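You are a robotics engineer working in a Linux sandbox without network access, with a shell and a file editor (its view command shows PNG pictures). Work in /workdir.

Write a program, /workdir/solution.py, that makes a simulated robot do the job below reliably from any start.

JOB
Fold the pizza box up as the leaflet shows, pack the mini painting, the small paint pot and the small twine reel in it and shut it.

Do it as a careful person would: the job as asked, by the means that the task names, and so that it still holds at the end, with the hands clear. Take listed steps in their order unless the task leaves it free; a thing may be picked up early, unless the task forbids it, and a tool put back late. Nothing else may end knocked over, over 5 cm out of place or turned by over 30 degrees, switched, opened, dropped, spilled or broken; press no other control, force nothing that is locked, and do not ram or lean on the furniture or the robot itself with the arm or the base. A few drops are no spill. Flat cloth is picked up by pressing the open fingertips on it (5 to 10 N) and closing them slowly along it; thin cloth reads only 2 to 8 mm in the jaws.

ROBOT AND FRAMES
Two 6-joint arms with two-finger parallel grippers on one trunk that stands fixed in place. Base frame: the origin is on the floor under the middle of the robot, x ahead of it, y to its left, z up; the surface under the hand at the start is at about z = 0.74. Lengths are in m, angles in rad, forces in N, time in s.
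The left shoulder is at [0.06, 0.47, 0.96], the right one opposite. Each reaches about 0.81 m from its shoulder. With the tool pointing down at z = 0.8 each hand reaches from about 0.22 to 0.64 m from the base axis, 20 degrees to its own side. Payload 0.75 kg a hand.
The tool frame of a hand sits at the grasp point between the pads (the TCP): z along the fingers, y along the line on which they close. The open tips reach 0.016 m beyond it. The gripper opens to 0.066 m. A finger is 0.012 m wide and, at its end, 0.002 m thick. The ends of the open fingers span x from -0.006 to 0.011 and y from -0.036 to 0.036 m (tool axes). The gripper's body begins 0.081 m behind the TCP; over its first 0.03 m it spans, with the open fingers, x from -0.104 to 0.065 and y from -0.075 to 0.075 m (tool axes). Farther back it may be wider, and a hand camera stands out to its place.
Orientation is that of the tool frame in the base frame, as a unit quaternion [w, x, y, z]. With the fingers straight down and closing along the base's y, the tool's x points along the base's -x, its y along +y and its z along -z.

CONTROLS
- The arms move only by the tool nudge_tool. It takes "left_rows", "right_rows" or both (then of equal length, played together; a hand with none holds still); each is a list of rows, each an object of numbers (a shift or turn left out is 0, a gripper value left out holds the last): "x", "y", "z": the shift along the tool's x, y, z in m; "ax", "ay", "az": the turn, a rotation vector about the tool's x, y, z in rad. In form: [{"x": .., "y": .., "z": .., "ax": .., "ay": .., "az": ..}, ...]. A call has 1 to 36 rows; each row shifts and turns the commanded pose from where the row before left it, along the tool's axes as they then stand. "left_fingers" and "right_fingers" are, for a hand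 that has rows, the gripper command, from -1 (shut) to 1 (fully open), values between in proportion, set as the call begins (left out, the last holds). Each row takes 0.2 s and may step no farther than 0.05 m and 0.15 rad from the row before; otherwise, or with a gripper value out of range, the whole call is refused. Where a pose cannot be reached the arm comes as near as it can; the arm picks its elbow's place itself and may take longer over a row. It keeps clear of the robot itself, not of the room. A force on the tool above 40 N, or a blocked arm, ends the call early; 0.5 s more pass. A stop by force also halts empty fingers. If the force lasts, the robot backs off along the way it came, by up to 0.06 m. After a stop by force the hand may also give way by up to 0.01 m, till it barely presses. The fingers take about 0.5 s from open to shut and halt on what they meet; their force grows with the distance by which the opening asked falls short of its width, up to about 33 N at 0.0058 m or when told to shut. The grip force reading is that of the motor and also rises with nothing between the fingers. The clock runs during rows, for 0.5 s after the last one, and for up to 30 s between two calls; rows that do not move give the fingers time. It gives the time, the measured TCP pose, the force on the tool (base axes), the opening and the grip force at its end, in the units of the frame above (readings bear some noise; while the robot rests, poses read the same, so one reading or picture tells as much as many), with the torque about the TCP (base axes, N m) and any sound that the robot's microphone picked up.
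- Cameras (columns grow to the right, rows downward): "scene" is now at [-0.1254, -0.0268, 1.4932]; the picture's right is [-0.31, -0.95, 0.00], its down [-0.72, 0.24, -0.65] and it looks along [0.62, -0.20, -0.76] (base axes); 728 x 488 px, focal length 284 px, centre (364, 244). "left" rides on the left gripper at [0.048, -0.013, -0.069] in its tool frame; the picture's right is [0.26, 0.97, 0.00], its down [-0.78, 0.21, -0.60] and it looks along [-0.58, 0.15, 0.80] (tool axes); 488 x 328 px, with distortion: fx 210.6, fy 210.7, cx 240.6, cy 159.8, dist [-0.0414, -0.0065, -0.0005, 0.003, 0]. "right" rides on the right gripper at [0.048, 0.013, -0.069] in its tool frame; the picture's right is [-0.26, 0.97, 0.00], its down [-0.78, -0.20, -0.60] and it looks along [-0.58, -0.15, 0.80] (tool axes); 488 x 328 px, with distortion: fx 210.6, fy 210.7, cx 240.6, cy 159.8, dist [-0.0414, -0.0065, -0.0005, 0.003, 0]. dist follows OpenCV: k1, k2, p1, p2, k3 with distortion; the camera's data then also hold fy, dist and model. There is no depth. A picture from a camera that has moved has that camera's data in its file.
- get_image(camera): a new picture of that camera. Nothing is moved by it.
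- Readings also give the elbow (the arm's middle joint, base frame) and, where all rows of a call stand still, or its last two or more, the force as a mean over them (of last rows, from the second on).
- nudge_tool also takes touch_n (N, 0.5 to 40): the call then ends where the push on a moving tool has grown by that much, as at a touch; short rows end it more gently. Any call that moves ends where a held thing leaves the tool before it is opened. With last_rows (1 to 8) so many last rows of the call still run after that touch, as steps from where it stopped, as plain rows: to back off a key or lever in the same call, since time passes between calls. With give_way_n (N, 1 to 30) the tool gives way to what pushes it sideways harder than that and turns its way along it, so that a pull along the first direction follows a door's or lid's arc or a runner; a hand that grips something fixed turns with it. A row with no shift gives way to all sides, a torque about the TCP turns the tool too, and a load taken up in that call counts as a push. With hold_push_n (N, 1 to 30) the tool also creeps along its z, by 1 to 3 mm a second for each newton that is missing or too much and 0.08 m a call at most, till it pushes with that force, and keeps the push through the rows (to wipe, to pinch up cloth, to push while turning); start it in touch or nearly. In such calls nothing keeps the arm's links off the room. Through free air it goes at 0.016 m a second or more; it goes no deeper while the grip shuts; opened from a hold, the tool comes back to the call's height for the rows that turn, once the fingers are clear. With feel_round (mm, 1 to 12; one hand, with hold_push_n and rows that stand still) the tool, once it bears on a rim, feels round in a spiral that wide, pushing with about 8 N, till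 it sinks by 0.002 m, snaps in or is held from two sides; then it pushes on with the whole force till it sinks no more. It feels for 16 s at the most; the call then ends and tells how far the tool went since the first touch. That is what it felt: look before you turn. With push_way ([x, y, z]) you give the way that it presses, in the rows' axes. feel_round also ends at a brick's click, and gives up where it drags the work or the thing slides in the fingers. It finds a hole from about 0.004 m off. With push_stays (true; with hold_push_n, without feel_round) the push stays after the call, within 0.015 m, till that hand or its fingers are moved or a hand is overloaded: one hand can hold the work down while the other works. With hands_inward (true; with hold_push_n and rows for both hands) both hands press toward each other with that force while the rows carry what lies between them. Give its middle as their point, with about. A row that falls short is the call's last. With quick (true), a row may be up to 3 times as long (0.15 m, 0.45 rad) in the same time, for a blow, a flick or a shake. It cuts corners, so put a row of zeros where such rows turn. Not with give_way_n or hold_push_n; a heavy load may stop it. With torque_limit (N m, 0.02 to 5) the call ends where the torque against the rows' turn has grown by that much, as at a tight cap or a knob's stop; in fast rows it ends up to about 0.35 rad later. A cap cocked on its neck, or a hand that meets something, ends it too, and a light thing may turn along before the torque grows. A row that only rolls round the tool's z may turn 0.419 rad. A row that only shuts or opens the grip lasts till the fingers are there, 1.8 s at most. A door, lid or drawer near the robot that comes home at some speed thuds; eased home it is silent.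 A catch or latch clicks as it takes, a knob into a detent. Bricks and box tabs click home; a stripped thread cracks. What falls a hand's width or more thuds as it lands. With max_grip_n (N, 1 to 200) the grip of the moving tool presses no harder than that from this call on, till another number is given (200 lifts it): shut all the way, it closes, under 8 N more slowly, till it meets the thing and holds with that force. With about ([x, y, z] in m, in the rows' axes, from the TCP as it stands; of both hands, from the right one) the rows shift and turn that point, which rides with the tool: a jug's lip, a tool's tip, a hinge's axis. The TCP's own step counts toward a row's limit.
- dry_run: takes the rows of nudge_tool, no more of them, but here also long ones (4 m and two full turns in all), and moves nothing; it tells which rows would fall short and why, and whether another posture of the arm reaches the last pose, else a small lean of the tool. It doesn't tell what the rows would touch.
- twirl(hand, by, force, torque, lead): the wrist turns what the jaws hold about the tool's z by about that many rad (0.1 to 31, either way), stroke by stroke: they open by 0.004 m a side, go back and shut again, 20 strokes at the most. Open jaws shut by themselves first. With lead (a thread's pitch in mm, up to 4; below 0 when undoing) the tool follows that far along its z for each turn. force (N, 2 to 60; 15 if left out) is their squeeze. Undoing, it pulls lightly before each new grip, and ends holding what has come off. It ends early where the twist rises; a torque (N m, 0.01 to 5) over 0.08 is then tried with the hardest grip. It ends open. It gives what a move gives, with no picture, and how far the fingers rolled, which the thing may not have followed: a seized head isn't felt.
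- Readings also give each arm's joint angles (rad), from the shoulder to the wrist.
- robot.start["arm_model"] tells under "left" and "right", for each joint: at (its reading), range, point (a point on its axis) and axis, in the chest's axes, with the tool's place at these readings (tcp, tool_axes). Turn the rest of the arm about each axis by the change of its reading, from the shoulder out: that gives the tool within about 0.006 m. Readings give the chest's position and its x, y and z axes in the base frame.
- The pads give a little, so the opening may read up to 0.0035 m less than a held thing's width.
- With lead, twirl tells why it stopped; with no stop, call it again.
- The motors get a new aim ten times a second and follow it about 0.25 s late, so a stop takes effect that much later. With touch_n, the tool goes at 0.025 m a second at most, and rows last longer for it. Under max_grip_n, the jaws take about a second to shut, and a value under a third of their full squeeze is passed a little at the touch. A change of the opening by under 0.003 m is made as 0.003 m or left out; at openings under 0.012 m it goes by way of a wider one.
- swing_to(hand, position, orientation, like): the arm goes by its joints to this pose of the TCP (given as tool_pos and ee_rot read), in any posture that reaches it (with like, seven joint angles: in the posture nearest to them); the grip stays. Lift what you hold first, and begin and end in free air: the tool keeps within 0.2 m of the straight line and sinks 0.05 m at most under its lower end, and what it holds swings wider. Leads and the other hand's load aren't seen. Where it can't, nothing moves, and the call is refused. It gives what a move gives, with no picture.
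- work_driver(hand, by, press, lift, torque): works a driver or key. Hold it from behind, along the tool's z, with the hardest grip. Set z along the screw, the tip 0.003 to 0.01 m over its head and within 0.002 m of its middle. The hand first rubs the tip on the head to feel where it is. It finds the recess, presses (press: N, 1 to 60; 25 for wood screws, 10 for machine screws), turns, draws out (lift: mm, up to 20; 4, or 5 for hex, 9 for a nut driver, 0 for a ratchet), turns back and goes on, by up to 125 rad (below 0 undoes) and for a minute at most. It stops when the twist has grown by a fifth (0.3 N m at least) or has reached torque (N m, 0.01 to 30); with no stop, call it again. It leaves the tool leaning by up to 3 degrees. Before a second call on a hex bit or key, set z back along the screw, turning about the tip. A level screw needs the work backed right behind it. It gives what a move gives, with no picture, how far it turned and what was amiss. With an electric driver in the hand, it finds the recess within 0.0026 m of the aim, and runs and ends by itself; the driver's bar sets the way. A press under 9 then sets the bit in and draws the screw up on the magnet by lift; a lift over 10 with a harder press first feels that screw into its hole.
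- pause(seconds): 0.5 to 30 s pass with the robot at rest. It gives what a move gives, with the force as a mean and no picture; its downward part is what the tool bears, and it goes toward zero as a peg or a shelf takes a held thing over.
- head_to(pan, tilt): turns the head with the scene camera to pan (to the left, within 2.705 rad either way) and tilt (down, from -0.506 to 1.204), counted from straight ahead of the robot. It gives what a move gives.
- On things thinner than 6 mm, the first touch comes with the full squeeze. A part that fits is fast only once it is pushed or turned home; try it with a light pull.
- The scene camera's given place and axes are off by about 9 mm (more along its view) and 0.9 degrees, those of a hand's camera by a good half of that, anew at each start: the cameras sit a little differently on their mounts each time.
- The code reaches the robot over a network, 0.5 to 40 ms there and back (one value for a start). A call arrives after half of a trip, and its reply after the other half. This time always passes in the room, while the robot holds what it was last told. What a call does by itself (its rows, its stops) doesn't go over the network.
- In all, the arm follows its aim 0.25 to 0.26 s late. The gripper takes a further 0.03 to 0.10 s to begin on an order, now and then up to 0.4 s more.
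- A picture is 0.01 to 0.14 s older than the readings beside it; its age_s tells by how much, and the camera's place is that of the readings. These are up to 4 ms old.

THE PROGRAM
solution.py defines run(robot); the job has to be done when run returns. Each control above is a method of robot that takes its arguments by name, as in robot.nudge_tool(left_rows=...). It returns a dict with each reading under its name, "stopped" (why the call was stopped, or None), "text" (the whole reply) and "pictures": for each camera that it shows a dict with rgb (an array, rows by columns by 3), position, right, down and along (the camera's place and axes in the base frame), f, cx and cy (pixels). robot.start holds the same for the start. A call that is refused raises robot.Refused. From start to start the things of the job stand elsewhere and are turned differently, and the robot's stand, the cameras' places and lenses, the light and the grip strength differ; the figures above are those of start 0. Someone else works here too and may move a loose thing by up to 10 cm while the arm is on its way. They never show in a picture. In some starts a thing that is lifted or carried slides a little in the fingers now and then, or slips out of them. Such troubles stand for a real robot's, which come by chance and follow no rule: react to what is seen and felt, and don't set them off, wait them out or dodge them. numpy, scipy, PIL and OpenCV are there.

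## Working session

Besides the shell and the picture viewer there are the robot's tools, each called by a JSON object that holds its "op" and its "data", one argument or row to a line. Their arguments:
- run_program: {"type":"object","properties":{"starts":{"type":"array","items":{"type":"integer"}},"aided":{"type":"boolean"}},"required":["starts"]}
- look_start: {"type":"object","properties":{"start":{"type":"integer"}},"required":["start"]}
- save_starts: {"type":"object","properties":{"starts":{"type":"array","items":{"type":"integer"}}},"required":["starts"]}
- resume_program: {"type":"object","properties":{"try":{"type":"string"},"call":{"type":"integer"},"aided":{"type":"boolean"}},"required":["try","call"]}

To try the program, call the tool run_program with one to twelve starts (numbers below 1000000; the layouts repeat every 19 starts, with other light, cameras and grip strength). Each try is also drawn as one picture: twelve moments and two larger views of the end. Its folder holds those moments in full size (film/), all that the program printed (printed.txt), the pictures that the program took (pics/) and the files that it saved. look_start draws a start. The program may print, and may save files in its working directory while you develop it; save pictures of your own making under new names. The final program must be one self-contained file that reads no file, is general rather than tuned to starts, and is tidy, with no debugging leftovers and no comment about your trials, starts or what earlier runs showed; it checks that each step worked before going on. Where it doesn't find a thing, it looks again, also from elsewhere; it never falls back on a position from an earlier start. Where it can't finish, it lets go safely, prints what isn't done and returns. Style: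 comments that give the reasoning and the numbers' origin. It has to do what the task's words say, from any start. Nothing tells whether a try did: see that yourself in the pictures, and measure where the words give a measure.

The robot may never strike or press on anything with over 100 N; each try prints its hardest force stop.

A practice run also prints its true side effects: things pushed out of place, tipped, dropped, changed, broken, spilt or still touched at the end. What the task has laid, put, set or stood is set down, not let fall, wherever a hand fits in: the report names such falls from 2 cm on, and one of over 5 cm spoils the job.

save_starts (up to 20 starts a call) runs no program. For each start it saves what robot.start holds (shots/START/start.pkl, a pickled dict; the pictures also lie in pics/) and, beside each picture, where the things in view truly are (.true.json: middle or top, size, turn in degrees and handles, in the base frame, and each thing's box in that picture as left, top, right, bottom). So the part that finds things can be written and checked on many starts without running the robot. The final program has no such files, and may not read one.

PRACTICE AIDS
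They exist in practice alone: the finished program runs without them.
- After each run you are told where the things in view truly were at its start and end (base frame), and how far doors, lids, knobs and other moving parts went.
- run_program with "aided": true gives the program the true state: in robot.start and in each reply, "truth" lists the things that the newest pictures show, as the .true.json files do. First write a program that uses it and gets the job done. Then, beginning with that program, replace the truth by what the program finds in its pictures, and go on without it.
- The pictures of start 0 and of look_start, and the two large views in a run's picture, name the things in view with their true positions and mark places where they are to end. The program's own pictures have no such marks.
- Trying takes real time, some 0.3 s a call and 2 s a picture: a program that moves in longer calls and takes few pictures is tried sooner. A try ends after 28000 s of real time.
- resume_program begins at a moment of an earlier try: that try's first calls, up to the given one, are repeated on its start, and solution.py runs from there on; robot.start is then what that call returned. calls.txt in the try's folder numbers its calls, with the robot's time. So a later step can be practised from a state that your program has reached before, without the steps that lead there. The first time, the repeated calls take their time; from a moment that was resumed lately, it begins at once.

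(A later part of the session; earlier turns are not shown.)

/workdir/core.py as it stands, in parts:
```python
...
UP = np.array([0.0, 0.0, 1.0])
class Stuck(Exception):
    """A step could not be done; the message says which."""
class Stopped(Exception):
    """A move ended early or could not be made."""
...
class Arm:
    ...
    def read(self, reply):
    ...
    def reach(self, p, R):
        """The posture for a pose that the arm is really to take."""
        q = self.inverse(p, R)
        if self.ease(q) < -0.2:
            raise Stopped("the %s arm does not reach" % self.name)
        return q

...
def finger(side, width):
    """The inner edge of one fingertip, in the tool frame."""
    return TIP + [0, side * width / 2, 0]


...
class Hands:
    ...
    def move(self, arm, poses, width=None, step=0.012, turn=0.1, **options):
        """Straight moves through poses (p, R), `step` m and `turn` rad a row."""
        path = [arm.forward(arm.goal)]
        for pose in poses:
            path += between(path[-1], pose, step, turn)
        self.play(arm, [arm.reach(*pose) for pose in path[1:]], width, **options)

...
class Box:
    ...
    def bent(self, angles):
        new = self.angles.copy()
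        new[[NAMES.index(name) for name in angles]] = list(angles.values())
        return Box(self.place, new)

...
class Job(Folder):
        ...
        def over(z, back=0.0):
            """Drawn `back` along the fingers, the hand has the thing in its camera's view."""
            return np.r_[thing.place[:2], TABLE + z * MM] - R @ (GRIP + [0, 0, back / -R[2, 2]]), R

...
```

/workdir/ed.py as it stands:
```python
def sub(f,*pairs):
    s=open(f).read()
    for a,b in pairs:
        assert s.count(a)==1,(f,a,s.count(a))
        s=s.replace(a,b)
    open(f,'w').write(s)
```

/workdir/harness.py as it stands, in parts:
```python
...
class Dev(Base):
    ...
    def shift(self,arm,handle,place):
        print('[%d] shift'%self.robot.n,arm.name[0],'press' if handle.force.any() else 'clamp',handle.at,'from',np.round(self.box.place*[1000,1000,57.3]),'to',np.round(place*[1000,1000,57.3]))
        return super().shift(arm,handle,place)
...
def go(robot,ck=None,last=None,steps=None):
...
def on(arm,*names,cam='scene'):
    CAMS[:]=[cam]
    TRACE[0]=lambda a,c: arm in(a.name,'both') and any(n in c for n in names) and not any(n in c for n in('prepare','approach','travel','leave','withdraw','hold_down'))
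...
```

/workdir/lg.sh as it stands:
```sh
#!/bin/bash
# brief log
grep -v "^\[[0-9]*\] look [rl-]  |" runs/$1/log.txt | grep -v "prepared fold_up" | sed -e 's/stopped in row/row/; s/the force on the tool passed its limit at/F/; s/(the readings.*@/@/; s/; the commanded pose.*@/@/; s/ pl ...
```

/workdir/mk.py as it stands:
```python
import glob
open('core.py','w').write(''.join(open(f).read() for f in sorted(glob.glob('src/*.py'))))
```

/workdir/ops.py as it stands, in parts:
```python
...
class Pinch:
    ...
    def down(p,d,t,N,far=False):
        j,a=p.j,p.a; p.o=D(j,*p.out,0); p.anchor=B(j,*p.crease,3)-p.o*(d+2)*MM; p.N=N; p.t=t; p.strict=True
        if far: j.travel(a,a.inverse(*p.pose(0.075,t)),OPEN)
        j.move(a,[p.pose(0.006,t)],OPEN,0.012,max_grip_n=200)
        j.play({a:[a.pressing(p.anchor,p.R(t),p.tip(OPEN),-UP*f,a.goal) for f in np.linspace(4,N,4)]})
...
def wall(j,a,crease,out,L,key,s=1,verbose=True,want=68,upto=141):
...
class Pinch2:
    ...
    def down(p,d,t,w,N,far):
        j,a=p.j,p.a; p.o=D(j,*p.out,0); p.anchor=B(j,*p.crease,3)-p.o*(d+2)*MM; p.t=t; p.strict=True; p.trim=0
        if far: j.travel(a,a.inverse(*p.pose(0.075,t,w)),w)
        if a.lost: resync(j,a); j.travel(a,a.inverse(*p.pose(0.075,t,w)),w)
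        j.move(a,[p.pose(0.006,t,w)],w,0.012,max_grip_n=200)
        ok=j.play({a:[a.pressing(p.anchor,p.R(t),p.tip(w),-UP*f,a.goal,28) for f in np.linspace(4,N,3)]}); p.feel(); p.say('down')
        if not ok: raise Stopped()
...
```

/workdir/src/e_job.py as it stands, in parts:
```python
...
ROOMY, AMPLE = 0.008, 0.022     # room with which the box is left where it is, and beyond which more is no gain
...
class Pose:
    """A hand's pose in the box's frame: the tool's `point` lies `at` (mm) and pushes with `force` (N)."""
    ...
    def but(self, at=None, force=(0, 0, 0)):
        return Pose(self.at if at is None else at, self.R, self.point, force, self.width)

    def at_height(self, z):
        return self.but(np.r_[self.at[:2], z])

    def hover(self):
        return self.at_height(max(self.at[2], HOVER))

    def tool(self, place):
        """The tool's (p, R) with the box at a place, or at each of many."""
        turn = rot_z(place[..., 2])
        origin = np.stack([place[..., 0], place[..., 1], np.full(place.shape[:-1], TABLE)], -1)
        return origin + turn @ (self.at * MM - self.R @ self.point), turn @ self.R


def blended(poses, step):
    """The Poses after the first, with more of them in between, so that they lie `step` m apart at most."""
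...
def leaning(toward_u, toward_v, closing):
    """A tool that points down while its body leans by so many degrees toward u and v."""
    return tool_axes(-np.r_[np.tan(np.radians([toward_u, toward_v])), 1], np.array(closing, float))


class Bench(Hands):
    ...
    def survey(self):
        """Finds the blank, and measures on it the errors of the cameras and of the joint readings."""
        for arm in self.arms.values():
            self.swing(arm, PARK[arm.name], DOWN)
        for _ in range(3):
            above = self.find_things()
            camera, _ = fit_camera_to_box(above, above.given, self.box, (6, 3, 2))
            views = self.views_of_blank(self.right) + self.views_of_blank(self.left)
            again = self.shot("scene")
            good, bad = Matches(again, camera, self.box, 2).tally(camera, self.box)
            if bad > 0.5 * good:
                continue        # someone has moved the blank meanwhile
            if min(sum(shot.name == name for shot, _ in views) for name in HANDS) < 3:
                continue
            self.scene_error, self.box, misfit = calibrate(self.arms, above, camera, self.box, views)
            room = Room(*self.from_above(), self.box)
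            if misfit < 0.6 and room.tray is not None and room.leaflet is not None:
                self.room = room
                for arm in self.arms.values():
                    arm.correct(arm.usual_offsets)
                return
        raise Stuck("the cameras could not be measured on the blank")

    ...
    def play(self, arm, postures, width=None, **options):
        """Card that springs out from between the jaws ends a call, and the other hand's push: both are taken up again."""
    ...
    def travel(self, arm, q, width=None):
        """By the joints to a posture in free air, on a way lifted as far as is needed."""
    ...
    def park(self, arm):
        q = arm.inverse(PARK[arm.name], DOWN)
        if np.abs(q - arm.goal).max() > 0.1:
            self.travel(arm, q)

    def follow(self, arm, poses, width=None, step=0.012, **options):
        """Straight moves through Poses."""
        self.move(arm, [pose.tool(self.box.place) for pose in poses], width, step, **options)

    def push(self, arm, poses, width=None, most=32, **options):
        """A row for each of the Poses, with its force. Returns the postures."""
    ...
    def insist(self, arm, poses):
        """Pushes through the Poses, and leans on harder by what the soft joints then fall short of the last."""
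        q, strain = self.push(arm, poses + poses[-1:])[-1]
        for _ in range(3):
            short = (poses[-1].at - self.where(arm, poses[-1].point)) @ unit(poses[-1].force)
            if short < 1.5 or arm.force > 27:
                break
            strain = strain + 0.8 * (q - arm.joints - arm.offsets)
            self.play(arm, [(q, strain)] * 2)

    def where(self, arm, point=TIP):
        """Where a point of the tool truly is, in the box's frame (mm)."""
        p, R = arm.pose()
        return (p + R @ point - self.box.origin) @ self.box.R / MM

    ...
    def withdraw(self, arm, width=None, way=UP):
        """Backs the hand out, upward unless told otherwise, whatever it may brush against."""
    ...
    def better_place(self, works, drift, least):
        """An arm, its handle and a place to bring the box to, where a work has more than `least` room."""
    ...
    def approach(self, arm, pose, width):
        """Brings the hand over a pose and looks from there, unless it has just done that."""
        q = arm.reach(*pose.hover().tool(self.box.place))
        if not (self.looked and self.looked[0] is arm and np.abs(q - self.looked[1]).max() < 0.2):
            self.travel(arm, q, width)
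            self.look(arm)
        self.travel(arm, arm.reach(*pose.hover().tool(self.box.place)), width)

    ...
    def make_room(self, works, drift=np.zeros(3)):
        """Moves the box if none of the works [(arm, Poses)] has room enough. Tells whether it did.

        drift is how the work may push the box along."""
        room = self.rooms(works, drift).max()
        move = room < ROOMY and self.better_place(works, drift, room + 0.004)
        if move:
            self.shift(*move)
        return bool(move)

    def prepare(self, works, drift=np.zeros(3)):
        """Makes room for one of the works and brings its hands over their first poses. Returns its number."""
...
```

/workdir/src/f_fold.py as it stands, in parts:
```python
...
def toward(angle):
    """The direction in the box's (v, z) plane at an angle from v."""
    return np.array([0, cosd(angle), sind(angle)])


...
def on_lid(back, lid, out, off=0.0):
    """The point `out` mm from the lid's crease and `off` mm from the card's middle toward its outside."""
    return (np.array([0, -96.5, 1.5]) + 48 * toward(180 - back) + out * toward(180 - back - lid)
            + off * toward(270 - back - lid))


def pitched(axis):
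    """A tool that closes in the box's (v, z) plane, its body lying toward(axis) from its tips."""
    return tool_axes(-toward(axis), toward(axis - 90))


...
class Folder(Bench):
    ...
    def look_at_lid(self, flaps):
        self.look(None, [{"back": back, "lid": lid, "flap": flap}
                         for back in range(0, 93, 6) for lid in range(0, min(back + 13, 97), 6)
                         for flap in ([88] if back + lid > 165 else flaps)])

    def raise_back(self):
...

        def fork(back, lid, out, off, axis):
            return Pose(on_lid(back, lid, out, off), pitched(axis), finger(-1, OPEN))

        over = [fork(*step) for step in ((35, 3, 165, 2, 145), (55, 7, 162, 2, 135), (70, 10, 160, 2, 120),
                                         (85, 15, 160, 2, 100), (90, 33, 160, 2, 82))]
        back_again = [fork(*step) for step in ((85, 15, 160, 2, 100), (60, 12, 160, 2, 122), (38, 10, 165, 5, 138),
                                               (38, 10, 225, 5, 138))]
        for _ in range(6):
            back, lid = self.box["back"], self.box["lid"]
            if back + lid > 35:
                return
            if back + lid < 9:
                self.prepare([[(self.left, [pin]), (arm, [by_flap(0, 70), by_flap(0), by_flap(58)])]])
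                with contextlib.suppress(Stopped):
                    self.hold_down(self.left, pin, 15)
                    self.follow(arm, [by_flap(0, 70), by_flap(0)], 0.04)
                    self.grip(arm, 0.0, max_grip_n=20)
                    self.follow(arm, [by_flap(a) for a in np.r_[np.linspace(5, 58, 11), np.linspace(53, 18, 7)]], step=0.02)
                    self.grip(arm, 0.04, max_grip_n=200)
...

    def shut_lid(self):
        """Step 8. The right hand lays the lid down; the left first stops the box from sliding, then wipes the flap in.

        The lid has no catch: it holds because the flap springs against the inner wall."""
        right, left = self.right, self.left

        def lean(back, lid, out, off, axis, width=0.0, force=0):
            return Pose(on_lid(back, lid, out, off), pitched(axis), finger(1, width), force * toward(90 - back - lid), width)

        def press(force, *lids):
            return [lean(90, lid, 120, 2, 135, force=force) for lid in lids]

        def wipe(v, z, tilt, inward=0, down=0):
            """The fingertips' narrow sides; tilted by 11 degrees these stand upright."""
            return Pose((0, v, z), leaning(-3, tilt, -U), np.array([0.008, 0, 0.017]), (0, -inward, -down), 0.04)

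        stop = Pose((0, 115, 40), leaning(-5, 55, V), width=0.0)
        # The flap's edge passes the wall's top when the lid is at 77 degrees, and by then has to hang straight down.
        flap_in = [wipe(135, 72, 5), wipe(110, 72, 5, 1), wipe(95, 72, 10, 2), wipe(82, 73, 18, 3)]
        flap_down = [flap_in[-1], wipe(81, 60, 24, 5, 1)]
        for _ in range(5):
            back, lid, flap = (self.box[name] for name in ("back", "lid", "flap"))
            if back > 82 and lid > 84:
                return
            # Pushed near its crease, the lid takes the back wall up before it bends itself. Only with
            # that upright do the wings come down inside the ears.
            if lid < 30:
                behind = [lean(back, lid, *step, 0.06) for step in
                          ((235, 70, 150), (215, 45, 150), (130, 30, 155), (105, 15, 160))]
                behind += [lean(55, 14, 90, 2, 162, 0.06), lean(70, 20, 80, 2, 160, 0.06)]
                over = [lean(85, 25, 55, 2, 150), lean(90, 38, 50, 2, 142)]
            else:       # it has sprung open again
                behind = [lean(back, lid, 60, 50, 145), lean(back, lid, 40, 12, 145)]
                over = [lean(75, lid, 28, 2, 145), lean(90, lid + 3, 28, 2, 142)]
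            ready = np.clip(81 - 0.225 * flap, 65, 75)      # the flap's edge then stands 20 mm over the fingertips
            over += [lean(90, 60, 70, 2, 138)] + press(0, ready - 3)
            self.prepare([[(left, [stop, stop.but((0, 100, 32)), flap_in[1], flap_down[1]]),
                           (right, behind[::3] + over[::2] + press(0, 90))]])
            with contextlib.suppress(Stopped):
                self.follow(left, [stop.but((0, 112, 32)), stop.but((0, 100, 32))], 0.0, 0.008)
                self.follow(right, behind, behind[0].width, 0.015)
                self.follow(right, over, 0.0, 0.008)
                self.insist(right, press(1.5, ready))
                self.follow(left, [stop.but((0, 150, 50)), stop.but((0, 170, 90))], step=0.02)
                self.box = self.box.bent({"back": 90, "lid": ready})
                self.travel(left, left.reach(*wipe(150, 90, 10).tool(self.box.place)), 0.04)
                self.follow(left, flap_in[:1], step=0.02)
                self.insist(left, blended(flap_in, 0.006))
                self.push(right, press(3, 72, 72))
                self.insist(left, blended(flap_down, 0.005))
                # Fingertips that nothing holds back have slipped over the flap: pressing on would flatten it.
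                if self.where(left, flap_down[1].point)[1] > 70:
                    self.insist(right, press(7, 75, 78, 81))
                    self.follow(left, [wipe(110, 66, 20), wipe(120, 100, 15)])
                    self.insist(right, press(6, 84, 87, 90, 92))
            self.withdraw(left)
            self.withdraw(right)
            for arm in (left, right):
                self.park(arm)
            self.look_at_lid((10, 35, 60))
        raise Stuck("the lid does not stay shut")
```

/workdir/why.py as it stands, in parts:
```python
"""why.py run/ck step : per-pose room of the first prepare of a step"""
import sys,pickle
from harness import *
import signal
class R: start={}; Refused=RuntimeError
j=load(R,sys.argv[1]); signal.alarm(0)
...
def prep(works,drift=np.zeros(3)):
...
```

```bash
cd /workdir; python3 why.py 101_start1/ck_pack lid "(404,-74,-4)"; python3 why.py 101_start1/ck_pack lid "(335,-61,-7)"; grep -n "look" runs/105_start1/log.txt | head -5
```

```text
box [404. -74.  -4.] [62.3]
l [  0. 115.  40.] room 26 plate 175 ease 28 low 33 [-35.  43.  98. -91.  42.  46.]
l [  0. 100.  32.] room 31 plate 174 ease 26 low 25 [-37.  45.  96. -91.  41.  46.]
l [  0. 110.  72.] room 133 plate 149 ease 27 low 71 [ -50.   44.   67.   -1.   63. -135.]
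l [ 0. 81. 60.] room 78 plate 153 ease 30 low 56 [ -47.   42.   78.  -23.   44. -119.]
r [   0.  -353.8  141.5] room 129 plate 119 ease 49 low 88 [-27.  24. 121.  55.  78. -58.]
r [   0.  -222.2   90.6] room 133 plate 129 ease 34 low 25 [ -7.  37. 125.  81.  72. -72.]
r [  0.  -83.8 101.7] room 114 plate 141 ease 44 low 86 [ 21.  27. 120.  92.  52. -51.]
r [  0.  -36.9  86.2] room 116 plate 146 ease 30 low 85 [ 31.  28. 112.  79.  38. -30.]
r [ 0.  23.5 51.5] room 101 plate 152 ease 24 low 51 [ 38.  37. 101.  76.  33. -21.]
-> [-70.8]
(array([408., -76.,  -4.]), [array([24.5])])
box [335. -61.  -7.] [37.5]
l [  0. 115.  40.] room 26 plate 116 ease 32 low 33 [-38.  38. 111. -99.  43.  57.]
l [  0. 100.  32.] room 30 plate 115 ease 31 low 25 [ -40.   40.  109. -100.   42.   57.]
l [  0. 110.  72.] room 88 plate 87 ease 37 low 71 [ -55.   35.   84.   -1.   55. -137.]
l [ 0. 81. 60.] room 78 plate 91 ease 25 low 56 [ -51.   34.   93.  -26.   36. -116.]
r [   0.  -353.8  141.5] room 39 plate 31 ease 37 low 88 [-34.  14. 142.  53.  73. -67.]
r [   0.  -222.2   90.6] room 52 plate 44 ease 34 low 25 [ -6.  34. 144.  90.  70. -88.]
r [  0.  -83.8 101.7] room 71 plate 63 ease 40 low 86 [ 30.  20. 136. 111.  48. -63.]
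r [  0.  -36.9  86.2] room 77 plate 71 ease 22 low 85 [ 40.  21. 125.  98.  31. -42.]
r [ 0.  23.5 51.5] room 85 plate 80 ease 16 low 51 [ 47.  31. 113.  96.  25. -34.]
-> [-74.]
(array([408., -76.,  -4.]), [array([24.5])])
3:[844] look r  | at [335. -61.  -7.] err [ 0.3  0.9 -0.1] play 3 share 0.88 0.4s
4:[851] look - fBE=96(+4) | at [405. -73.  -4.] err [0.7 1.9 0.2] play 0 share 0.89 0.3s
6:[854] look r  | at [405. -73.  -4.] err [ 0.7  1.9 -0. ] play 3 share 0.88 0.4s
7:[861] look - fBE=97(+5) | at [405. -73.  -4.] err [0.2 1.9 0.2] play 0 share 0.89 0.3s
9:[864] look r  | at [405. -73.  -4.] err [0.3 1.8 0.1] play 3 share 0.88 0.4s
```

```bash
cd /workdir; python3 - <<'E'
from ed import sub
sub('src/f_fold.py',('''[[(left, [stop, stop.but((0, 100, 32)), flap_in[1], flap_down[1]]),
                           (right, behind[::3] + over[::2] + press(0, 90))]]''','''[[(left, [stop, stop.but((0, 100, 32))]), (left, [flap_in[1], flap_down[1]]),
                           (right, behind[::3] + over[::2] + press(0, 90))]]'''))
sub('src/e_job.py',('''        for _ in range(6):
            if self.make_room(works, drift):
                continue
''','''        for attempt in range(7):
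            if attempt < 4 and self.make_room(works, drift):
                continue
'''),
('''            for arm in self.arms.values():
                if all(arm is not used for used, _ in works[chosen]):
                    self.park(arm)
            for arm, poses in works[chosen]:
                self.approach(arm, poses[0], poses[0].width)
''','''            first = {}
            for arm, poses in works[chosen]:
                first.setdefault(arm, poses[0])
            for arm in self.arms.values():
                if arm not in first:
                    self.park(arm)
            for arm, pose in first.items():
                self.approach(arm, pose, pose.width)
'''),
('''        move = room < ROOMY and self.better_place(works, drift, room + 0.004)
        if move:
            self.shift(*move)
        return bool(move)
''','''        move = room < ROOMY and self.better_place(works, drift, room + 0.004)
        if not move or (np.abs(move[2] - self.box.place) < (0.007, 0.007, 0.04)).all():     # it is set down no better
            return False
        self.shift(*move)
        return True
'''))
E
python3 mk.py; cat > solution.py <<'E'
import sys; sys.path.insert(0,'/workdir')
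from harness import *
def sabotaged(j):
    ins=j.insist; n=[0]
    def insist(arm,poses):
        ins(arm,poses); n[0]+=1
        if n[0]==1: raise Stopped('test')
    j.insist=insist
    try: j.shut_lid()
    finally: del j.insist
def run(robot):
    on('both','shut_lid',cam='scene')
    go(robot,steps=[('pack',None),('lid',sabotaged)])
E
python3 -c "import solution"
```

```text
(no output)
```

{"op": "resume_program", "data": {
  "try": "101_start1",
  "call": 841,
  "aided": true
}}

```text
start 1: the program ran to its end; ended at 1491 s after 156 calls; force stops 0; side effects: none; picture: runs/106_start1/film.png
truly, at the start (base frame, m): pizza box middle [0.348, -0.054, 0.741], turned 145.0 degrees; mini painting middle [0.514, 0.237, 0.752], turned -102.0 degrees; pizza box inside top [0.347, -0.056, 0.743], turned 145.0 degrees; small paint pot middle [0.426, 0.255, 0.754], turned -102.0 degrees; small twine reel middle [0.35, 0.271, 0.754], turned -102.0 degrees; pizza box back wall middle [0.279, -0.153, 0.741], turned to -0.0 degrees (shut 90.0, open 0.0); pizza box left side middle [0.443, -0.121, 0.741], turned to 0.0 degrees (shut 90.0, open 0.0); pizza box right side middle [0.254, 0.013, 0.741], turned to 0.0 degrees (shut 90.0, open 0.0); pizza box front wall middle [0.418, 0.044, 0.741], turned to -0.0 degrees (shut 90.0, open 0.0); pizza box left back ear middle [0.373, -0.219, 0.741], turned to 0.0 degrees (shut 90.0, open 0.0); kit tray middle [0.436, 0.253, 0.745], turned -102.0 degrees; pizza box wall top middle [0.434, 0.067, 0.741], turned to -0.0 degrees (shut 90.0, open 0.0); pizza box left front ear middle [0.513, -0.021, 0.741], turned to -0.0 degrees (shut 90.0, open 0.0); pizza box right front ear middle [0.325, 0.113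, 0.741], turned to -0.0 degrees (shut 90.0, open 0.0); pizza box inner wall middle [0.45, 0.089, 0.741], turned to 0.0 degrees (shut 90.0, open 0.0); pizza box lid middle [0.212, -0.247, 0.741], turned to -0.0 degrees (shut 90.0, open 0.0)
truly, at the end (base frame, m): pizza box middle [0.34, -0.15, 0.741], turned 174.0 degrees; mini painting middle [0.306, -0.17, 0.751], turned 175.0 degrees; pizza box inside top [0.34, -0.152, 0.743], turned 174.0 degrees; small paint pot middle [0.376, -0.179, 0.753], turned -153.0 degrees; small twine reel middle [0.348, -0.101, 0.753], turned 13.0 degrees; pizza box lid flap middle [0.332, -0.233, 0.966], turned to 65.4 degrees (shut 90.0, open 0.0); pizza box lid middle [0.328, -0.264, 0.87], turned to 47.0 degrees (shut 90.0, open 0.0); pizza box right lid wing middle [0.243, -0.236, 0.87], turned to 88.0 degrees (shut 90.0, open 0.0); yellow t-shirt middle [0.515, 0.505, 0.762], its own corners (two of the hem, then the upper outer ends) [[0.565, 0.529, 0.743], [0.511, 0.5, 0.742], [0.482, 0.567, 0.741], [0.559, 0.39, 0.741]], the middle of its top edge [0.469, 0.47, 0.742], 22% lying open; pizza box left lid wing middle [0.418, -0.254, 0.87], turned to 87.9 degrees (shut 90.0, open 0.0); pizza box back wall middle [0.329, -0.262, 0.76], turned to 50.8 degrees (shut 90.0, open 0.0); kit tray middle [0.436, 0.253, 0.745], turned -102.0 degrees; pizza box right back ear middle [0.266, -0.237, 0.766], turned to 89.2 degrees (shut 90.0, open 0.0); pizza box left back ear middle [0.395, -0.251, 0.766], turned to 88.3 degrees (shut 90.0, open 0.0)
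truly, parts that move: pizza box back wall turns from 90 (shut) to 0 (open) degrees: -0 at the start, -0 to 90.6 on the way, 50.8 at the end; pizza box left side turns from 90 (shut) to 0 (open) degrees: 0 at the start, 0 to 88.8 on the way, 88.7 at the end; pizza box right side turns from 90 (shut) to 0 (open) degrees: 0 at the start, 0 to 89.3 on the way, 89 at the end; pizza box front wall turns from 90 (shut) to 0 (open) degrees: -0 at the start, -0 to 89.5 on the way, 89.5 at the end; pizza box left back ear turns from 90 (shut) to 0 (open) degrees: 0 at the start, 0 to 92.6 on the way, 88.3 at the end; pizza box wall top turns from 90 (shut) to 0 (open) degrees: -0 at the start, -0 to 80.1 on the way, 80.1 at the end; pizza box left front ear turns from 90 (shut) to 0 (open) degrees: -0 at the start, -0 to -0 on the way, -0 at the end; pizza box right front ear turns from 90 (shut) to 0 (open) degrees: -0 at the start, -0 to 89.6 on the way, 89.6 at the end
FAILED in lid Stuck('the lid does not stay shut') 
[997] end fS=89 nS=89 nFE=90 fBE=88 nBE=89 F=90 T=80 I=99 B=51 L=47 fW=88 nW=88 P=65 [ 340. -150.   -6.]
```

```bash
cd /workdir; ./lg.sh 106_start1 190 | head -60
```

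```text
from 101_start1/ck_pack
[848] look r fBE=97(+5) | at [335. -61. -7.] share 0.92
[849] prepared shut_lid: 0 rooms [15.7] box 36.2
 [850] shut_lid:1828 l [ 1. 100. 32.] [ 1. 100. 32.] miss [ 1. -0. 0.] w0 F [-5. 4. 4.] g23 | box [-2. -7. -1.] z0
 [852] shut_lid:1829 r [ -1. -117. 127.] [ -1. -137. 71.] miss [-1. -2. 1.] w60 F [-1. -1. -6.] g0 | B=72.7 L=14.4 box [-2. -6. -1.] z0
 [854] shut_lid:1830 r [ 1. 9. 102.] [ 1. 9. 102.] miss [ 1. -2. -1.] w0 F [-4. -7. 3.] g26 | B=90.6 L=62.5 box [-1. -4. -1.] z0
 [856] insist:1229 r [-0. 11. 97.] [-0. 11. 97.] miss [-0. -3. 0.] w0 F [-4. -7. 2.] g26 | L=65.3 box [-1. -4. -1.] z0
[862] look - fBE=97(+4) B=46(-45)!! L=35 P=57 | at [339. -56. -7.] share 0.92
[870] prepared shut_lid: 0 rooms [16.1] box 51.1
 [871] shut_lid:1828 l [ -1. 101. 33.] [ -1. 101. 33.] miss [-1. 1. 1.] w0 F [-5. 4. 4.] g24 | box [-2. -8. -0.] z0
 [873] shut_lid:1829 r [ -1. -150. 73.] [ -1. -150. 73.] miss [-0. -1. -0.] w0 F [-4. -3. 3.] g26 | box [-2. -8. -0.] z0
 [875] shut_lid:1830 r [ 0. 8. 100.] [ 0. 8. 100.] miss [ 0. -4. -1.] w0 F [-5. -6. 3.] g26 | B=90.6 L=63.4 box [-3. -5. -0.] z0
 [877] insist:1229 r [-1. 11. 97.] [-1. 11. 97.] miss [-1. -3. 1.] w0 F [-3. -7. 2.] g26 | L=65.9 box [-3. -5. -0.] z0
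 [879] insist:1235 r [-1. 13. 95.] [-1. 13. 95.] miss [-1. -1. -1.] w0 F [-4. -6. 3.] g26 | L=67.0 box [-3. -5. -0.] z0
 [881] shut_lid:1832 l [ -1. 170. 91.] [ -1. 170. 91.] miss [-1. -0. 1.] w0 F [ 5. -4. -6.] g24 | box [-3. -5. -0.] z0
 [884] shut_lid:1835 l [-23. 141. 71.] [ 17. 142. 73.] miss [-3. 1. 0.] w40 F [-7. 6. 0.] g0 | box [-3. -5. -0.] z0
 [886] insist:1229 l [-23. 86. 68.] [17. 86. 70.] miss [-3. -1. -2.] w40 F [ 8. -6. -7.] g0 | L=65.7 P=104.8 box [-1. -4. -0.] z0
 [888] shut_lid:1837 r [ 2. 15. 93.] [ 2. 15. 93.] miss [ 1. -2. 4.] w0 F [-2. -4. 8.] g26 | B=88.9 L=70.3 P=108.1 box [-1. -4. -0.] z0
 [890] insist:1229 l [-32. 75. 56.] [ 8. 74. 58.] miss [-12. -11. -1.] w40 F [ 1. -0. 2.] g0 | B=86.4 L=77.1 P=93.0 box [ -1. -24. -0.] z0
[896] look - B=49(-38)!! L=44 P=58 | at [343. -73. -7.] share 0.92
[904] prepared shut_lid: 0 rooms [17.6] box 55.2
 [905] shut_lid:1828 l [ -2. 100. 33.] [ -2. 100. 33.] miss [-2. -0. 1.] w0 F [-5. 4. 4.] g26 | box [-3. -8. -0.] z0
 [907] shut_lid:1829 r [ -0. -141. 79.] [ -0. -141. 79.] miss [-0. -3. 1.] w0 F [-3. -2. 3.] g26 | box [-3. -8. -0.] z0
 [909] shut_lid:1830 r [ -1. 9. 101.] [ -1. 9. 101.] miss [-0. -2. -1.] w0 F [-4. -6. 2.] g26 | fBE=90.0 B=90.3 L=64.0 box [-3. -6. -0.] z0
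 [911] insist:1229 r [-1. 11. 96.] [-1. 11. 96.] miss [-1. -3. 0.] w0 F [-3. -5. 3.] g26 | L=66.7 box [-3. -6. -0.] z0
 [913] shut_lid:1832 l [ -2. 170. 89.] [ -2. 170. 89.] miss [-2. 0. -1.] w0 F [ 6. -4. -5.] g26 | box [-3. -6. -0.] z0
 [916] shut_lid:1835 l [-23. 140. 71.] [ 17. 140. 73.] miss [-3. -0. 0.] w40 F [-6. 6. 1.] g0 | box [-3. -6. -0.] z0
 [918] insist:1229 l [-20. 88. 67.] [20. 88. 69.] miss [ 0. 1. -4.] w40 F [10. -7. -6.] g0 | B=88.4 L=67.5 P=96.3 box [ 1. -5. -0.] z0
 [920] shut_lid:1837 r [ 1. 14. 89.] [ 1. 14. 89.] miss [ 1. -3. 1.] w0 F [-2. -5. 3.] g26 | B=87.1 L=74.4 P=105.2 box [ 0. -6. -0.] z0
 [922] insist:1229 l [-32. 73. 57.] [ 8. 73. 59.] miss [-12. -13. -0.] w40 F [1. 1. 3.] g0 | fBE=89.2 B=85.9 L=79.0 P=87.1 box [ -1. -29. -0.] z0
[928] look - B=48 L=48 P=65 | at [345. -95. -6.] share 0.89
[936] prepared shut_lid: 0 rooms [19.7] box 57.4
 [937] shut_lid:1828 l [ -1. 101. 31.] [ -1. 101. 31.] miss [-1. 1. -0.] w0 F [-6. 5. 4.] g26 | box [-4. -8. -1.] z0
 [939] shut_lid:1829 r [ -1. -137. 77.] [ -1. -137. 77.] miss [-1. -1. -1.] w0 F [-4. -2. 4.] g26 | box [-4. -8. -1.] z0
 [941] shut_lid:1830 r [ -0. 8. 105.] [ -0. 8. 105.] miss [-0. -2. 0.] w0 F [-4. -6. 2.] g26 | fBE=89.6 B=89.7 L=62.9 box [-4. -7. -1.] z0
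 [943] insist:1229 r [ -1. 10. 101.] [ -1. 10. 101.] miss [-1. -2. 1.] w0 F [-3. -4. 4.] g26 | L=65.8 box [-4. -7. -1.] z0
 [945] insist:1235 r [-1. 12. 99.] [-1. 12. 99.] miss [-1. -1. -1.] w0 F [-3. -5. 2.] g26 | L=67.0 box [-4. -7. -1.] z0
 [947] shut_lid:1832 l [ -1. 168. 91.] [ -1. 168. 91.] miss [-1. -2. 1.] w0 F [ 7. -4. -5.] g26 | box [-4. -7. -1.] z0
 [950] shut_lid:1835 l [-22. 140. 71.] [ 18. 140. 73.] miss [-2. -0. 0.] w40 F [-7. 7. 1.] g0 | box [-4. -7. -1.] z0
 [952] insist:1229 l [-23. 86. 67.] [17. 86. 69.] miss [-3. -1. -4.] w40 F [11. -9. -7.] g0 | B=87.1 L=68.9 P=98.8 box [-2. -5. -1.] z0
 [954] shut_lid:1837 r [-1. 14. 89.] [-1. 14. 89.] miss [-1. -3. 1.] w0 F [-4. -5. 2.] g26 | B=85.5 L=76.3 P=101.7 box [-3. -8. 0.] z0
 [956] insist:1229 l [-32. 71. 62.] [ 8. 71. 64.] miss [-12. -15. 5.] w40 F [ 5. -5. -1.] g0 | L=78.9 P=85.2 box [ -3. -31. 0.] z0
[962] look - B=48(-3) L=49(+3) P=64 | at [ 345. -118. -5.] share 0.90
[970] prepared shut_lid: 0 rooms [22.] box 57.5
 [971] shut_lid:1828 l [ -2. 100. 31.] [ -2. 100. 31.] miss [-2. -0. -0.] w0 F [-5. 4. 3.] g26 | box [-4. -8. -1.] z0
 [973] shut_lid:1829 r [ -1. -138. 78.] [ -1. -138. 78.] miss [-1. -2. 0.] w0 F [-3. -2. 3.] g25 | box [-4. -8. -1.] z0
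 [975] shut_lid:1830 r [ -1. 8. 105.] [ -1. 8. 105.] miss [-1. -2. 0.] w0 F [-4. -6. 2.] g26 | fBE=89.5 B=88.9 L=64.1 box [-4. -7. -1.] z0
 [977] insist:1229 r [ -2. 10. 100.] [ -2. 10. 100.] miss [-2. -3. 1.] w0 F [-3. -5. 2.] g26 | L=67.1 box [-4. -7. -1.] z0
 [979] insist:1235 r [-1. 12. 98.] [-1. 12. 98.] miss [-1. -0. -1.] w0 F [-4. -4. 3.] g26 | L=68.6 box [-4. -7. -1.] z0
 [981] shut_lid:1832 l [ -0. 168. 89.] [ -0. 168. 89.] miss [-0. -2. -1.] w0 F [ 5. -5. -5.] g26 | box [-4. -7. -1.] z0
 [984] shut_lid:1835 l [-22. 140. 70.] [ 18. 140. 72.] miss [-2. -1. -1.] w40 F [-6. 8. 1.] g0 | box [-4. -7. -1.] z0
 [986] insist:1229 l [-23. 86. 66.] [17. 87. 68.] miss [-3. -1. -5.] w40 F [ 10. -10. -6.] g1 | B=86.7 L=70.2 P=95.4 box [-3. -7. -1.] z0
 [988] shut_lid:1837 r [-1. 15. 89.] [-1. 15. 89.] miss [-1. -2. 0.] w0 F [-2. -2. 2.] g26 | B=85.7 L=77.2 P=93.5 box [ -3. -12. 0.] z0
 [990] insist:1229 l [-33. 73. 56.] [ 6. 73. 58.] miss [-13. -13. -1.] w40 F [ 7. -10. -3.] g0 | L=79.2 P=83.9 box [ -4. -32. 0.] z0
[996] look - B=49 L=49 P=64 | at [ 345. -143. -5.] share 0.89
FAILED in lid Stuck('the lid does not stay shut') 
[997] end fS=89 nS=89 nFE=90 fBE=88 nBE=89 F=90 T=80 I=99 B=51 L=47 fW=88 nW=88 P=65 [ 340. -150. -6.]
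```

```bash
cd /workdir; python3 - <<'E'
from ed import sub
s=open('src/f_fold.py').read()
i=s.index('    def shut_lid(self):')
s=s[:i]+'''    def shut_lid(self):
        """Step 8. The right hand lays the lid down with one finger while its other backs the box.

        The left first stops the box from sliding forward, then wipes the flap in behind the front wall.
        The lid has no catch: it holds because the flap springs against the inner wall."""
        right, left = self.right, self.left

        def lean(back, lid, out, off, axis, force=0):
            return Pose(on_lid(back, lid, out, off), pitched(axis), finger(1, 0.06), force * toward(90 - back - lid), 0.06)

        def press(force, *lids):
            return [lean(90, lid, 52, 2, 170 - 0.7 * lid, force) for lid in lids]

        def backing(v, axis):
            return Pose((0, v, 37), pitched(axis), finger(-1, 0.06), width=0.06)

        def wipe(v, z, tilt, inward=0, down=0):
            """The fingertips' narrow sides; tilted by 11 degrees these stand upright."""
            return Pose((0, v, z), leaning(-3, tilt, -U), np.array([0.008, 0, 0.017]), (0, -inward, -down), 0.04)

        stop = Pose((0, 115, 40), leaning(-5, 55, V), width=0.0)
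        # The flap's edge passes the wall's top when the lid is at 77 degrees, and by then has to hang straight down.
        flap_in = [wipe(135, 72, 5), wipe(110, 72, 5, 1), wipe(95, 72, 10, 2), wipe(82, 73, 18, 3)]
        flap_down = [flap_in[-1], wipe(82, 60, 24, 4, 1)]
        on_top = wipe(68, 49, 22)
        for _ in range(6):
            back, lid, flap = (self.box[name] for name in ("back", "lid", "flap"))
            if back > 82 and lid > 84:
                return
            if lid < 25:
                behind = [lean(back, lid, *step) for step in
                          ((235, 70, 150), (215, 45, 150), (130, 30, 155), (105, 15, 160))]
                over = [lean(*step) for step in ((55, 14, 90, 2, 162), (70, 20, 75, 2, 160), (85, 25, 62, 2, 150),
                                                 (90, 35, 55, 2, 142), (90, 48, 52, 2, 136))]
            else:       # a lid that has sprung open is bent already: the lower finger pushes the back wall up
                behind = [backing(-195, 150).hover(), backing(-195, 150)]
                over = [backing(-140, 150), backing(-105, 150), backing(-99, 140)]
            ready = np.clip(81 - 0.225 * flap, 65, 75)      # the flap's edge then stands 20 mm over the fingertips
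            self.prepare([[(left, [stop, stop.but((0, 100, 32))]), (left, [flap_in[1], flap_down[1], on_top.hover()]),
                           (right, [behind[0], behind[-1]] + over[::2] + press(0, 90))]])
            with contextlib.suppress(Stopped):
                self.follow(left, [stop.but((0, 112, 32)), stop.but((0, 100, 32))], 0.0, 0.008)
                self.follow(right, behind, 0.06, 0.02)
                self.follow(right, over)
                self.insist(right, press(4, *np.linspace(57, ready, 4)))
                self.follow(left, [stop.but((0, 150, 50)), stop.but((0, 170, 90))], step=0.02)
                self.box = self.box.bent({"back": 90, "lid": ready})
                self.travel(left, left.reach(*wipe(150, 90, 10).tool(self.box.place)), 0.04)
                self.follow(left, flap_in[:1], step=0.02)
                self.insist(left, blended(flap_in, 0.006))
                self.push(right, press(9, 72, 75))
                holding_in = self.insist(left, blended(flap_down, 0.005))
                # Fingertips that nothing holds back have slipped over the flap: pressing on would flatten it.
                if self.where(left, on_top.point)[1] > 68:
                    # The flap sticks to the fingertips, but slides down past them while they move sideways.
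                    self.push(right, press(14, 79, 81))
                    for width in (0.064, 0.02, 0.064, 0.04):
                        self.play(left, [holding_in] * 2, width)
                    self.insist(right, press(14, 81))
                    self.follow(left, [wipe(110, 66, 20), wipe(120, 100, 15)])
                    self.insist(right, press(9, 86, 90))
                    self.follow(left, [on_top.at_height(100), on_top.at_height(60)])
                    self.push(left, [on_top.but(force=-UP * down) for down in (4, 8, 8)])
            self.withdraw(left)
            self.withdraw(right)
            for arm in (left, right):
                self.park(arm)
            self.look_at_lid((10, 35, 60))
        raise Stuck("the lid does not stay shut")
'''
open('src/f_fold.py','w').write(s)
sub('src/e_job.py',('''            self.play(arm, [(q, strain)] * 2)
''','''            self.play(arm, [(q, strain)] * 2)
        return q, strain
'''))
E
python3 mk.py; python3 -c "import solution"
```

```text
(no output)
```

{"op": "resume_program", "data": {
  "try": "101_start1",
  "call": 841,
  "aided": true
}}

```text
start 1: the program crashed; ended at 1318 s after 51 calls; force stops 0; side effects: kit box lid is still touched; kit box flap is still touched; picture: runs/107_start1/film.png
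truly, at the start (base frame, m): pizza box middle [0.348, -0.054, 0.741], turned 145.0 degrees; mini painting middle [0.514, 0.237, 0.752], turned -102.0 degrees; pizza box inside top [0.347, -0.056, 0.743], turned 145.0 degrees; small paint pot middle [0.426, 0.255, 0.754], turned -102.0 degrees; small twine reel middle [0.35, 0.271, 0.754], turned -102.0 degrees; pizza box back wall middle [0.279, -0.153, 0.741], turned to -0.0 degrees (shut 90.0, open 0.0); pizza box left side middle [0.443, -0.121, 0.741], turned to 0.0 degrees (shut 90.0, open 0.0); pizza box right side middle [0.254, 0.013, 0.741], turned to 0.0 degrees (shut 90.0, open 0.0); pizza box front wall middle [0.418, 0.044, 0.741], turned to -0.0 degrees (shut 90.0, open 0.0); pizza box left back ear middle [0.373, -0.219, 0.741], turned to 0.0 degrees (shut 90.0, open 0.0); kit tray middle [0.436, 0.253, 0.745], turned -102.0 degrees; pizza box wall top middle [0.434, 0.067, 0.741], turned to -0.0 degrees (shut 90.0, open 0.0); pizza box left front ear middle [0.513, -0.021, 0.741], turned to -0.0 degrees (shut 90.0, open 0.0); pizza box right front ear middle [0.325, 0.113, 0.741], turned to -0.0 degrees (shut 90.0, open 0.0); pizza box inner wall middle [0.45, 0.089, 0.741], turned to 0.0 degrees (shut 90.0, open 0.0); pizza box lid middle [0.212, -0.247, 0.741], turned to -0.0 degrees (shut 90.0, open 0.0)
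truly, at the end (base frame, m): pizza box middle [0.339, -0.025, 0.741], turned 171.0 degrees; mini painting middle [0.304, -0.045, 0.751], turned 172.0 degrees; pizza box inside top [0.339, -0.027, 0.743], turned 171.0 degrees; small paint pot middle [0.372, -0.058, 0.753], turned -156.0 degrees; small twine reel middle [0.348, 0.014, 0.753], turned 10.0 degrees; pizza box lid flap middle [0.351, 0.05, 0.804], turned to 114.4 degrees (shut 90.0, open 0.0); pizza box wall top middle [0.353, 0.067, 0.79], turned to 80.0 degrees (shut 90.0, open 0.0); pizza box back wall middle [0.324, -0.122, 0.766], turned to 86.6 degrees (shut 90.0, open 0.0); pizza box inner wall middle [0.353, 0.063, 0.767], turned to 99.0 degrees (shut 90.0, open 0.0); pizza box front wall middle [0.354, 0.07, 0.766], turned to 89.5 degrees (shut 90.0, open 0.0); pizza box left back ear middle [0.389, -0.128, 0.766], turned to 89.3 degrees (shut 90.0, open 0.0); pizza box right back ear middle [0.261, -0.108, 0.766], turned to 89.3 degrees (shut 90.0, open 0.0); pizza box lid middle [0.338, -0.035, 0.806], turned to 82.7 degrees (shut 90.0, open 0.0); pizza box left lid wing middle [0.425, -0.041, 0.788], turned to 88.0 degrees (shut 90.0, open 0.0); pizza box right lid wing middle [0.252, -0.015, 0.788], turned to 88.1 degrees (shut 90.0, open 0.0); pizza box right side middle [0.248, -0.011, 0.766], turned to 89.2 degrees (shut 90.0, open 0.0)
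truly, parts that move: pizza box back wall turns from 90 (shut) to 0 (open) degrees: -0 at the start, -0 to 90.6 on the way, 86.6 at the end; pizza box left side turns from 90 (shut) to 0 (open) degrees: 0 at the start, 0 to 88.8 on the way, 88.7 at the end; pizza box right side turns from 90 (shut) to 0 (open) degrees: 0 at the start, 0 to 89.3 on the way, 89.2 at the end; pizza box front wall turns from 90 (shut) to 0 (open) degrees: -0 at the start, -0 to 89.5 on the way, 89.5 at the end; pizza box left back ear turns from 90 (shut) to 0 (open) degrees: 0 at the start, 0 to 92.1 on the way, 89.3 at the end; pizza box wall top turns from 90 (shut) to 0 (open) degrees: -0 at the start, -0 to 80 on the way, 80 at the end; pizza box left front ear turns from 90 (shut) to 0 (open) degrees: -0 at the start, -0 to -0 on the way, -0 at the end; pizza box right front ear turns from 90 (shut) to 0 (open) degrees: -0 at the start, -0 to 89.6 on the way, 89.6 at the end
Traceback (most recent call last):
  File "solution.py", line 13, in run
    go(robot,steps=[('pack',None),('lid',sabotaged)])
    ~~^^^^^^^^^^^^^^^^^^^^^^^^^^^^^^^^^^^^^^^^^^^^^^^
  File "/workdir/harness.py", line 121, in go
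    f(j); save(j,n)
    ~^^^
  File "solution.py", line 9, in sabotaged
    try: j.shut_lid()
         ~~~~~~~~~~^^
  File "/workdir/core.py", line 1847, in shut_lid
    self.play(left, [holding_in] * 2, width)
    ~~~~~~~~~^^^^^^^^^^^^^^^^^^^^^^^^^^^^^^^
  File "/workdir/harness.py", line 84, in play
    try: return super().play(arm,*a,**k)
                ~~~~~~~~~~~~^^^^^^^^^^^^
  File "/workdir/core.py", line 1159, in play
    return super().play(arm, postures, width, **options)
           ~~~~~~~~~~~~^^^^^^^^^^^^^^^^^^^^^^^^^^^^^^^^^
  File "/workdir/core.py", line 480, in play
    rows, owners = self.rows(arm, postures)
                   ~~~~~~~~~^^^^^^^^^^^^^^^
  File "/workdir/core.py", line 468, in rows
    arm.heading = arm.new_heading(q - arm.goal)
                                  ~~^~~~~~~~~~
TypeError: unsupported operand type(s) for -: 'NoneType' and 'float'
```

```bash
cd /workdir; ./lg.sh 107_start1 190 | head -48
```

```text
from 101_start1/ck_pack
[848] look r fBE=97(+5) | at [335. -61. -7.] share 0.93
[849] prepared shut_lid: 0 rooms [21.7] box 36.0
 [850] shut_lid:1831 l [ 0. 100. 32.] [ 0. 100. 32.] miss [ 0. -0. -0.] w0 F [-5. 4. 5.] g24 | box [-2. -7. -1.] z0
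 [852] shut_lid:1832 r [ 2. -223. 91.] [ 2. -244. 34.] miss [ 2. -1. 0.] w60 F [-3. 0. 4.] g0 | box [-2. -7. -1.] z0
 [854] shut_lid:1833 r [ 3. -59. 90.] [ 3. -101. 46.] miss [ 3. -0. 4.] w60 F [-1. -2. -1.] g1 | B=90.6 L=41.7 box [-2. -6. -1.] z0
 [856] insist:1229 r [ -2. -52. 68.] [ -2. -103. 36.] miss [-2. -3. -3.] w60 F [-3. -4. 5.] g1 | L=67.4 box [-2. -6. -1.] z0
[862] look - fBE=97(+5) B=45(-46)!! L=35 P=55(-3) | at [341. -22. -7.] share 0.91
[870] prepared shut_lid: 0 rooms [8.3] box 52.8
 [871] shut_lid:1831 l [ -0. 101. 32.] [ -0. 101. 32.] miss [-0. 1. 0.] w0 F [-5. 3. 4.] g24 | box [-2. -7. -1.] z0
 [873] shut_lid:1832 r [ 2. -166. 89.] [ 2. -196. 37.] miss [ 2. -1. 0.] w60 F [-4. -2. 4.] g0 | box [-2. -7. -1.] z0
 [875] shut_lid:1833 r [ 1. -62. 83.] [ 1. -101. 37.] miss [ 1. -2. 0.] w60 F [-1. -2. -4.] g0 | B=87.8 L=48.1 box [-1. -4. -1.] z0
 [877] insist:1229 r [ -3. -52. 67.] [ -3. -103. 35.] miss [-2. -3. -4.] w60 F [-3. -3. 3.] g1 | B=90.6 L=68.4 box [-2. -4. -1.] z0
 [879] shut_lid:1835 l [ -1. 170. 89.] [ -1. 170. 89.] miss [-1. -0. -0.] w0 F [ 7. -2. -6.] g23 | box [-2. -4. -1.] z0
 [882] shut_lid:1838 l [-22. 140. 72.] [ 18. 140. 74.] miss [-2. -0. 1.] w40 F [-6. 5. 0.] g0 | box [-2. -4. -1.] z0
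 [884] insist:1229 l [-23. 85. 69.] [17. 85. 71.] miss [-3. -2. -1.] w40 F [ 9. -6. -5.] g0 | L=65.9 P=107.2 box [-1. -3. -2.] z0
 [886] shut_lid:1840 r [ -2. -50. 63.] [ -2. -104. 35.] miss [-2. -4. -2.] w60 F [-3. -7. 8.] g1 | B=88.2 L=75.5 P=113.9 box [-2. -2. -2.] z0
 [888] insist:1229 l [-25. 82. 55.] [15. 82. 57.] miss [-5. -5. -2.] w40 F [2. 1. 4.] g0 | fBE=89.3 nBE=89.3 B=86.1 L=80.1 box [-1. -3. -2.] z0
 [890] shut_lid:1845 r [ -2. -50. 58.] [ -3. -106. 35.] miss [-2. -5. -1.] w60 F [-4. -9. 15.] g1 | L=82.7 box [-1. -3. -2.] z0
 [891] shut_lid:1847 l [-26. 84. 52.] [14. 84. 54.] miss [-6. -3. -5.] w40 F [2. 3. 0.] g0 | box [-1. -3. -2.] z0
```

```bash
cd /workdir; sed -i 's/        ins(arm,poses); n\[0\]+=1/        r=ins(arm,poses); n[0]+=1/; s/        if n\[0\]==1: raise Stopped(.test.)/        if n[0]==1: raise Stopped("test")\n        return r/' solution.py; python3 -c "import solution"
```

```text
(no output)
```

{"op": "resume_program", "data": {
  "try": "101_start1",
  "call": 841,
  "aided": true
}}

```text
start 1: the program ran to its end; ended at 1347 s after 74 calls; force stops 0; side effects: none; picture: runs/108_start1/film.png
truly, at the start (base frame, m): pizza box middle [0.348, -0.054, 0.741], turned 145.0 degrees; mini painting middle [0.514, 0.237, 0.752], turned -102.0 degrees; pizza box inside top [0.347, -0.056, 0.743], turned 145.0 degrees; small paint pot middle [0.426, 0.255, 0.754], turned -102.0 degrees; small twine reel middle [0.35, 0.271, 0.754], turned -102.0 degrees; pizza box back wall middle [0.279, -0.153, 0.741], turned to -0.0 degrees (shut 90.0, open 0.0); pizza box left side middle [0.443, -0.121, 0.741], turned to 0.0 degrees (shut 90.0, open 0.0); pizza box right side middle [0.254, 0.013, 0.741], turned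 to 0.0 degrees (shut 90.0, open 0.0); pizza box front wall middle [0.418, 0.044, 0.741], turned to -0.0 degrees (shut 90.0, open 0.0); pizza box left back ear middle [0.373, -0.219, 0.741], turned to 0.0 degrees (shut 90.0, open 0.0); kit tray middle [0.436, 0.253, 0.745], turned -102.0 degrees; pizza box wall top middle [0.434, 0.067, 0.741], turned to -0.0 degrees (shut 90.0, open 0.0); pizza box left front ear middle [0.513, -0.021, 0.741], turned to -0.0 degrees (shut 90.0, open 0.0); pizza box right front ear middle [0.325, 0.113, 0.741], turned to -0.0 degrees (shut 90.0, open 0.0); pizza box inner wall middle [0.45, 0.089, 0.741], turned to 0.0 degrees (shut 90.0, open 0.0); pizza box lid middle [0.212, -0.247, 0.741], turned to -0.0 degrees (shut 90.0, open 0.0)
truly, at the end (base frame, m): pizza box middle [0.338, -0.026, 0.741], turned 170.0 degrees; mini painting middle [0.302, -0.044, 0.751], turned 171.0 degrees; pizza box inside top [0.338, -0.028, 0.743], turned 170.0 degrees; small paint pot middle [0.37, -0.059, 0.753], turned -157.0 degrees; small twine reel middle [0.347, 0.014, 0.753], turned 9.0 degrees; yellow t-shirt middle [0.515, 0.505, 0.762], its own corners (two of the hem, then the upper outer ends) [[0.565, 0.529, 0.743], [0.511, 0.5, 0.742], [0.482, 0.567, 0.741], [0.559, 0.39, 0.741]], the middle of its top edge [0.469, 0.47, 0.742], 22% lying open; kit tray middle [0.436, 0.253, 0.745], turned -102.0 degrees
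truly, parts that move: pizza box back wall turns from 90 (shut) to 0 (open) degrees: -0 at the start, -0 to 90.6 on the way, 87.7 at the end; pizza box left side turns from 90 (shut) to 0 (open) degrees: 0 at the start, 0 to 89.6 on the way, 89.6 at the end; pizza box right side turns from 90 (shut) to 0 (open) degrees: 0 at the start, 0 to 89.6 on the way, 89.6 at the end; pizza box front wall turns from 90 (shut) to 0 (open) degrees: -0 at the start, -0 to 89.5 on the way, 89.5 at the end; pizza box left back ear turns from 90 (shut) to 0 (open) degrees: 0 at the start, 0 to 92.2 on the way, 90 at the end; pizza box wall top turns from 90 (shut) to 0 (open) degrees: -0 at the start, -0 to 80.5 on the way, 80.5 at the end; pizza box left front ear turns from 90 (shut) to 0 (open) degrees: -0 at the start, -0 to -0 on the way, -0 at the end; pizza box right front ear turns from 90 (shut) to 0 (open) degrees: -0 at the start, -0 to 89.6 on the way, 89.6 at the end
CHECKPOINT lid call 914 t=1344 real 64 cpu 11
[915] end fS=90 nS=90 nFE=90 fBE=90 nBE=90 F=90 T=80 I=99 B=88 L=94 fW=88 nW=88 P=86 [338. -26. -10.]
```

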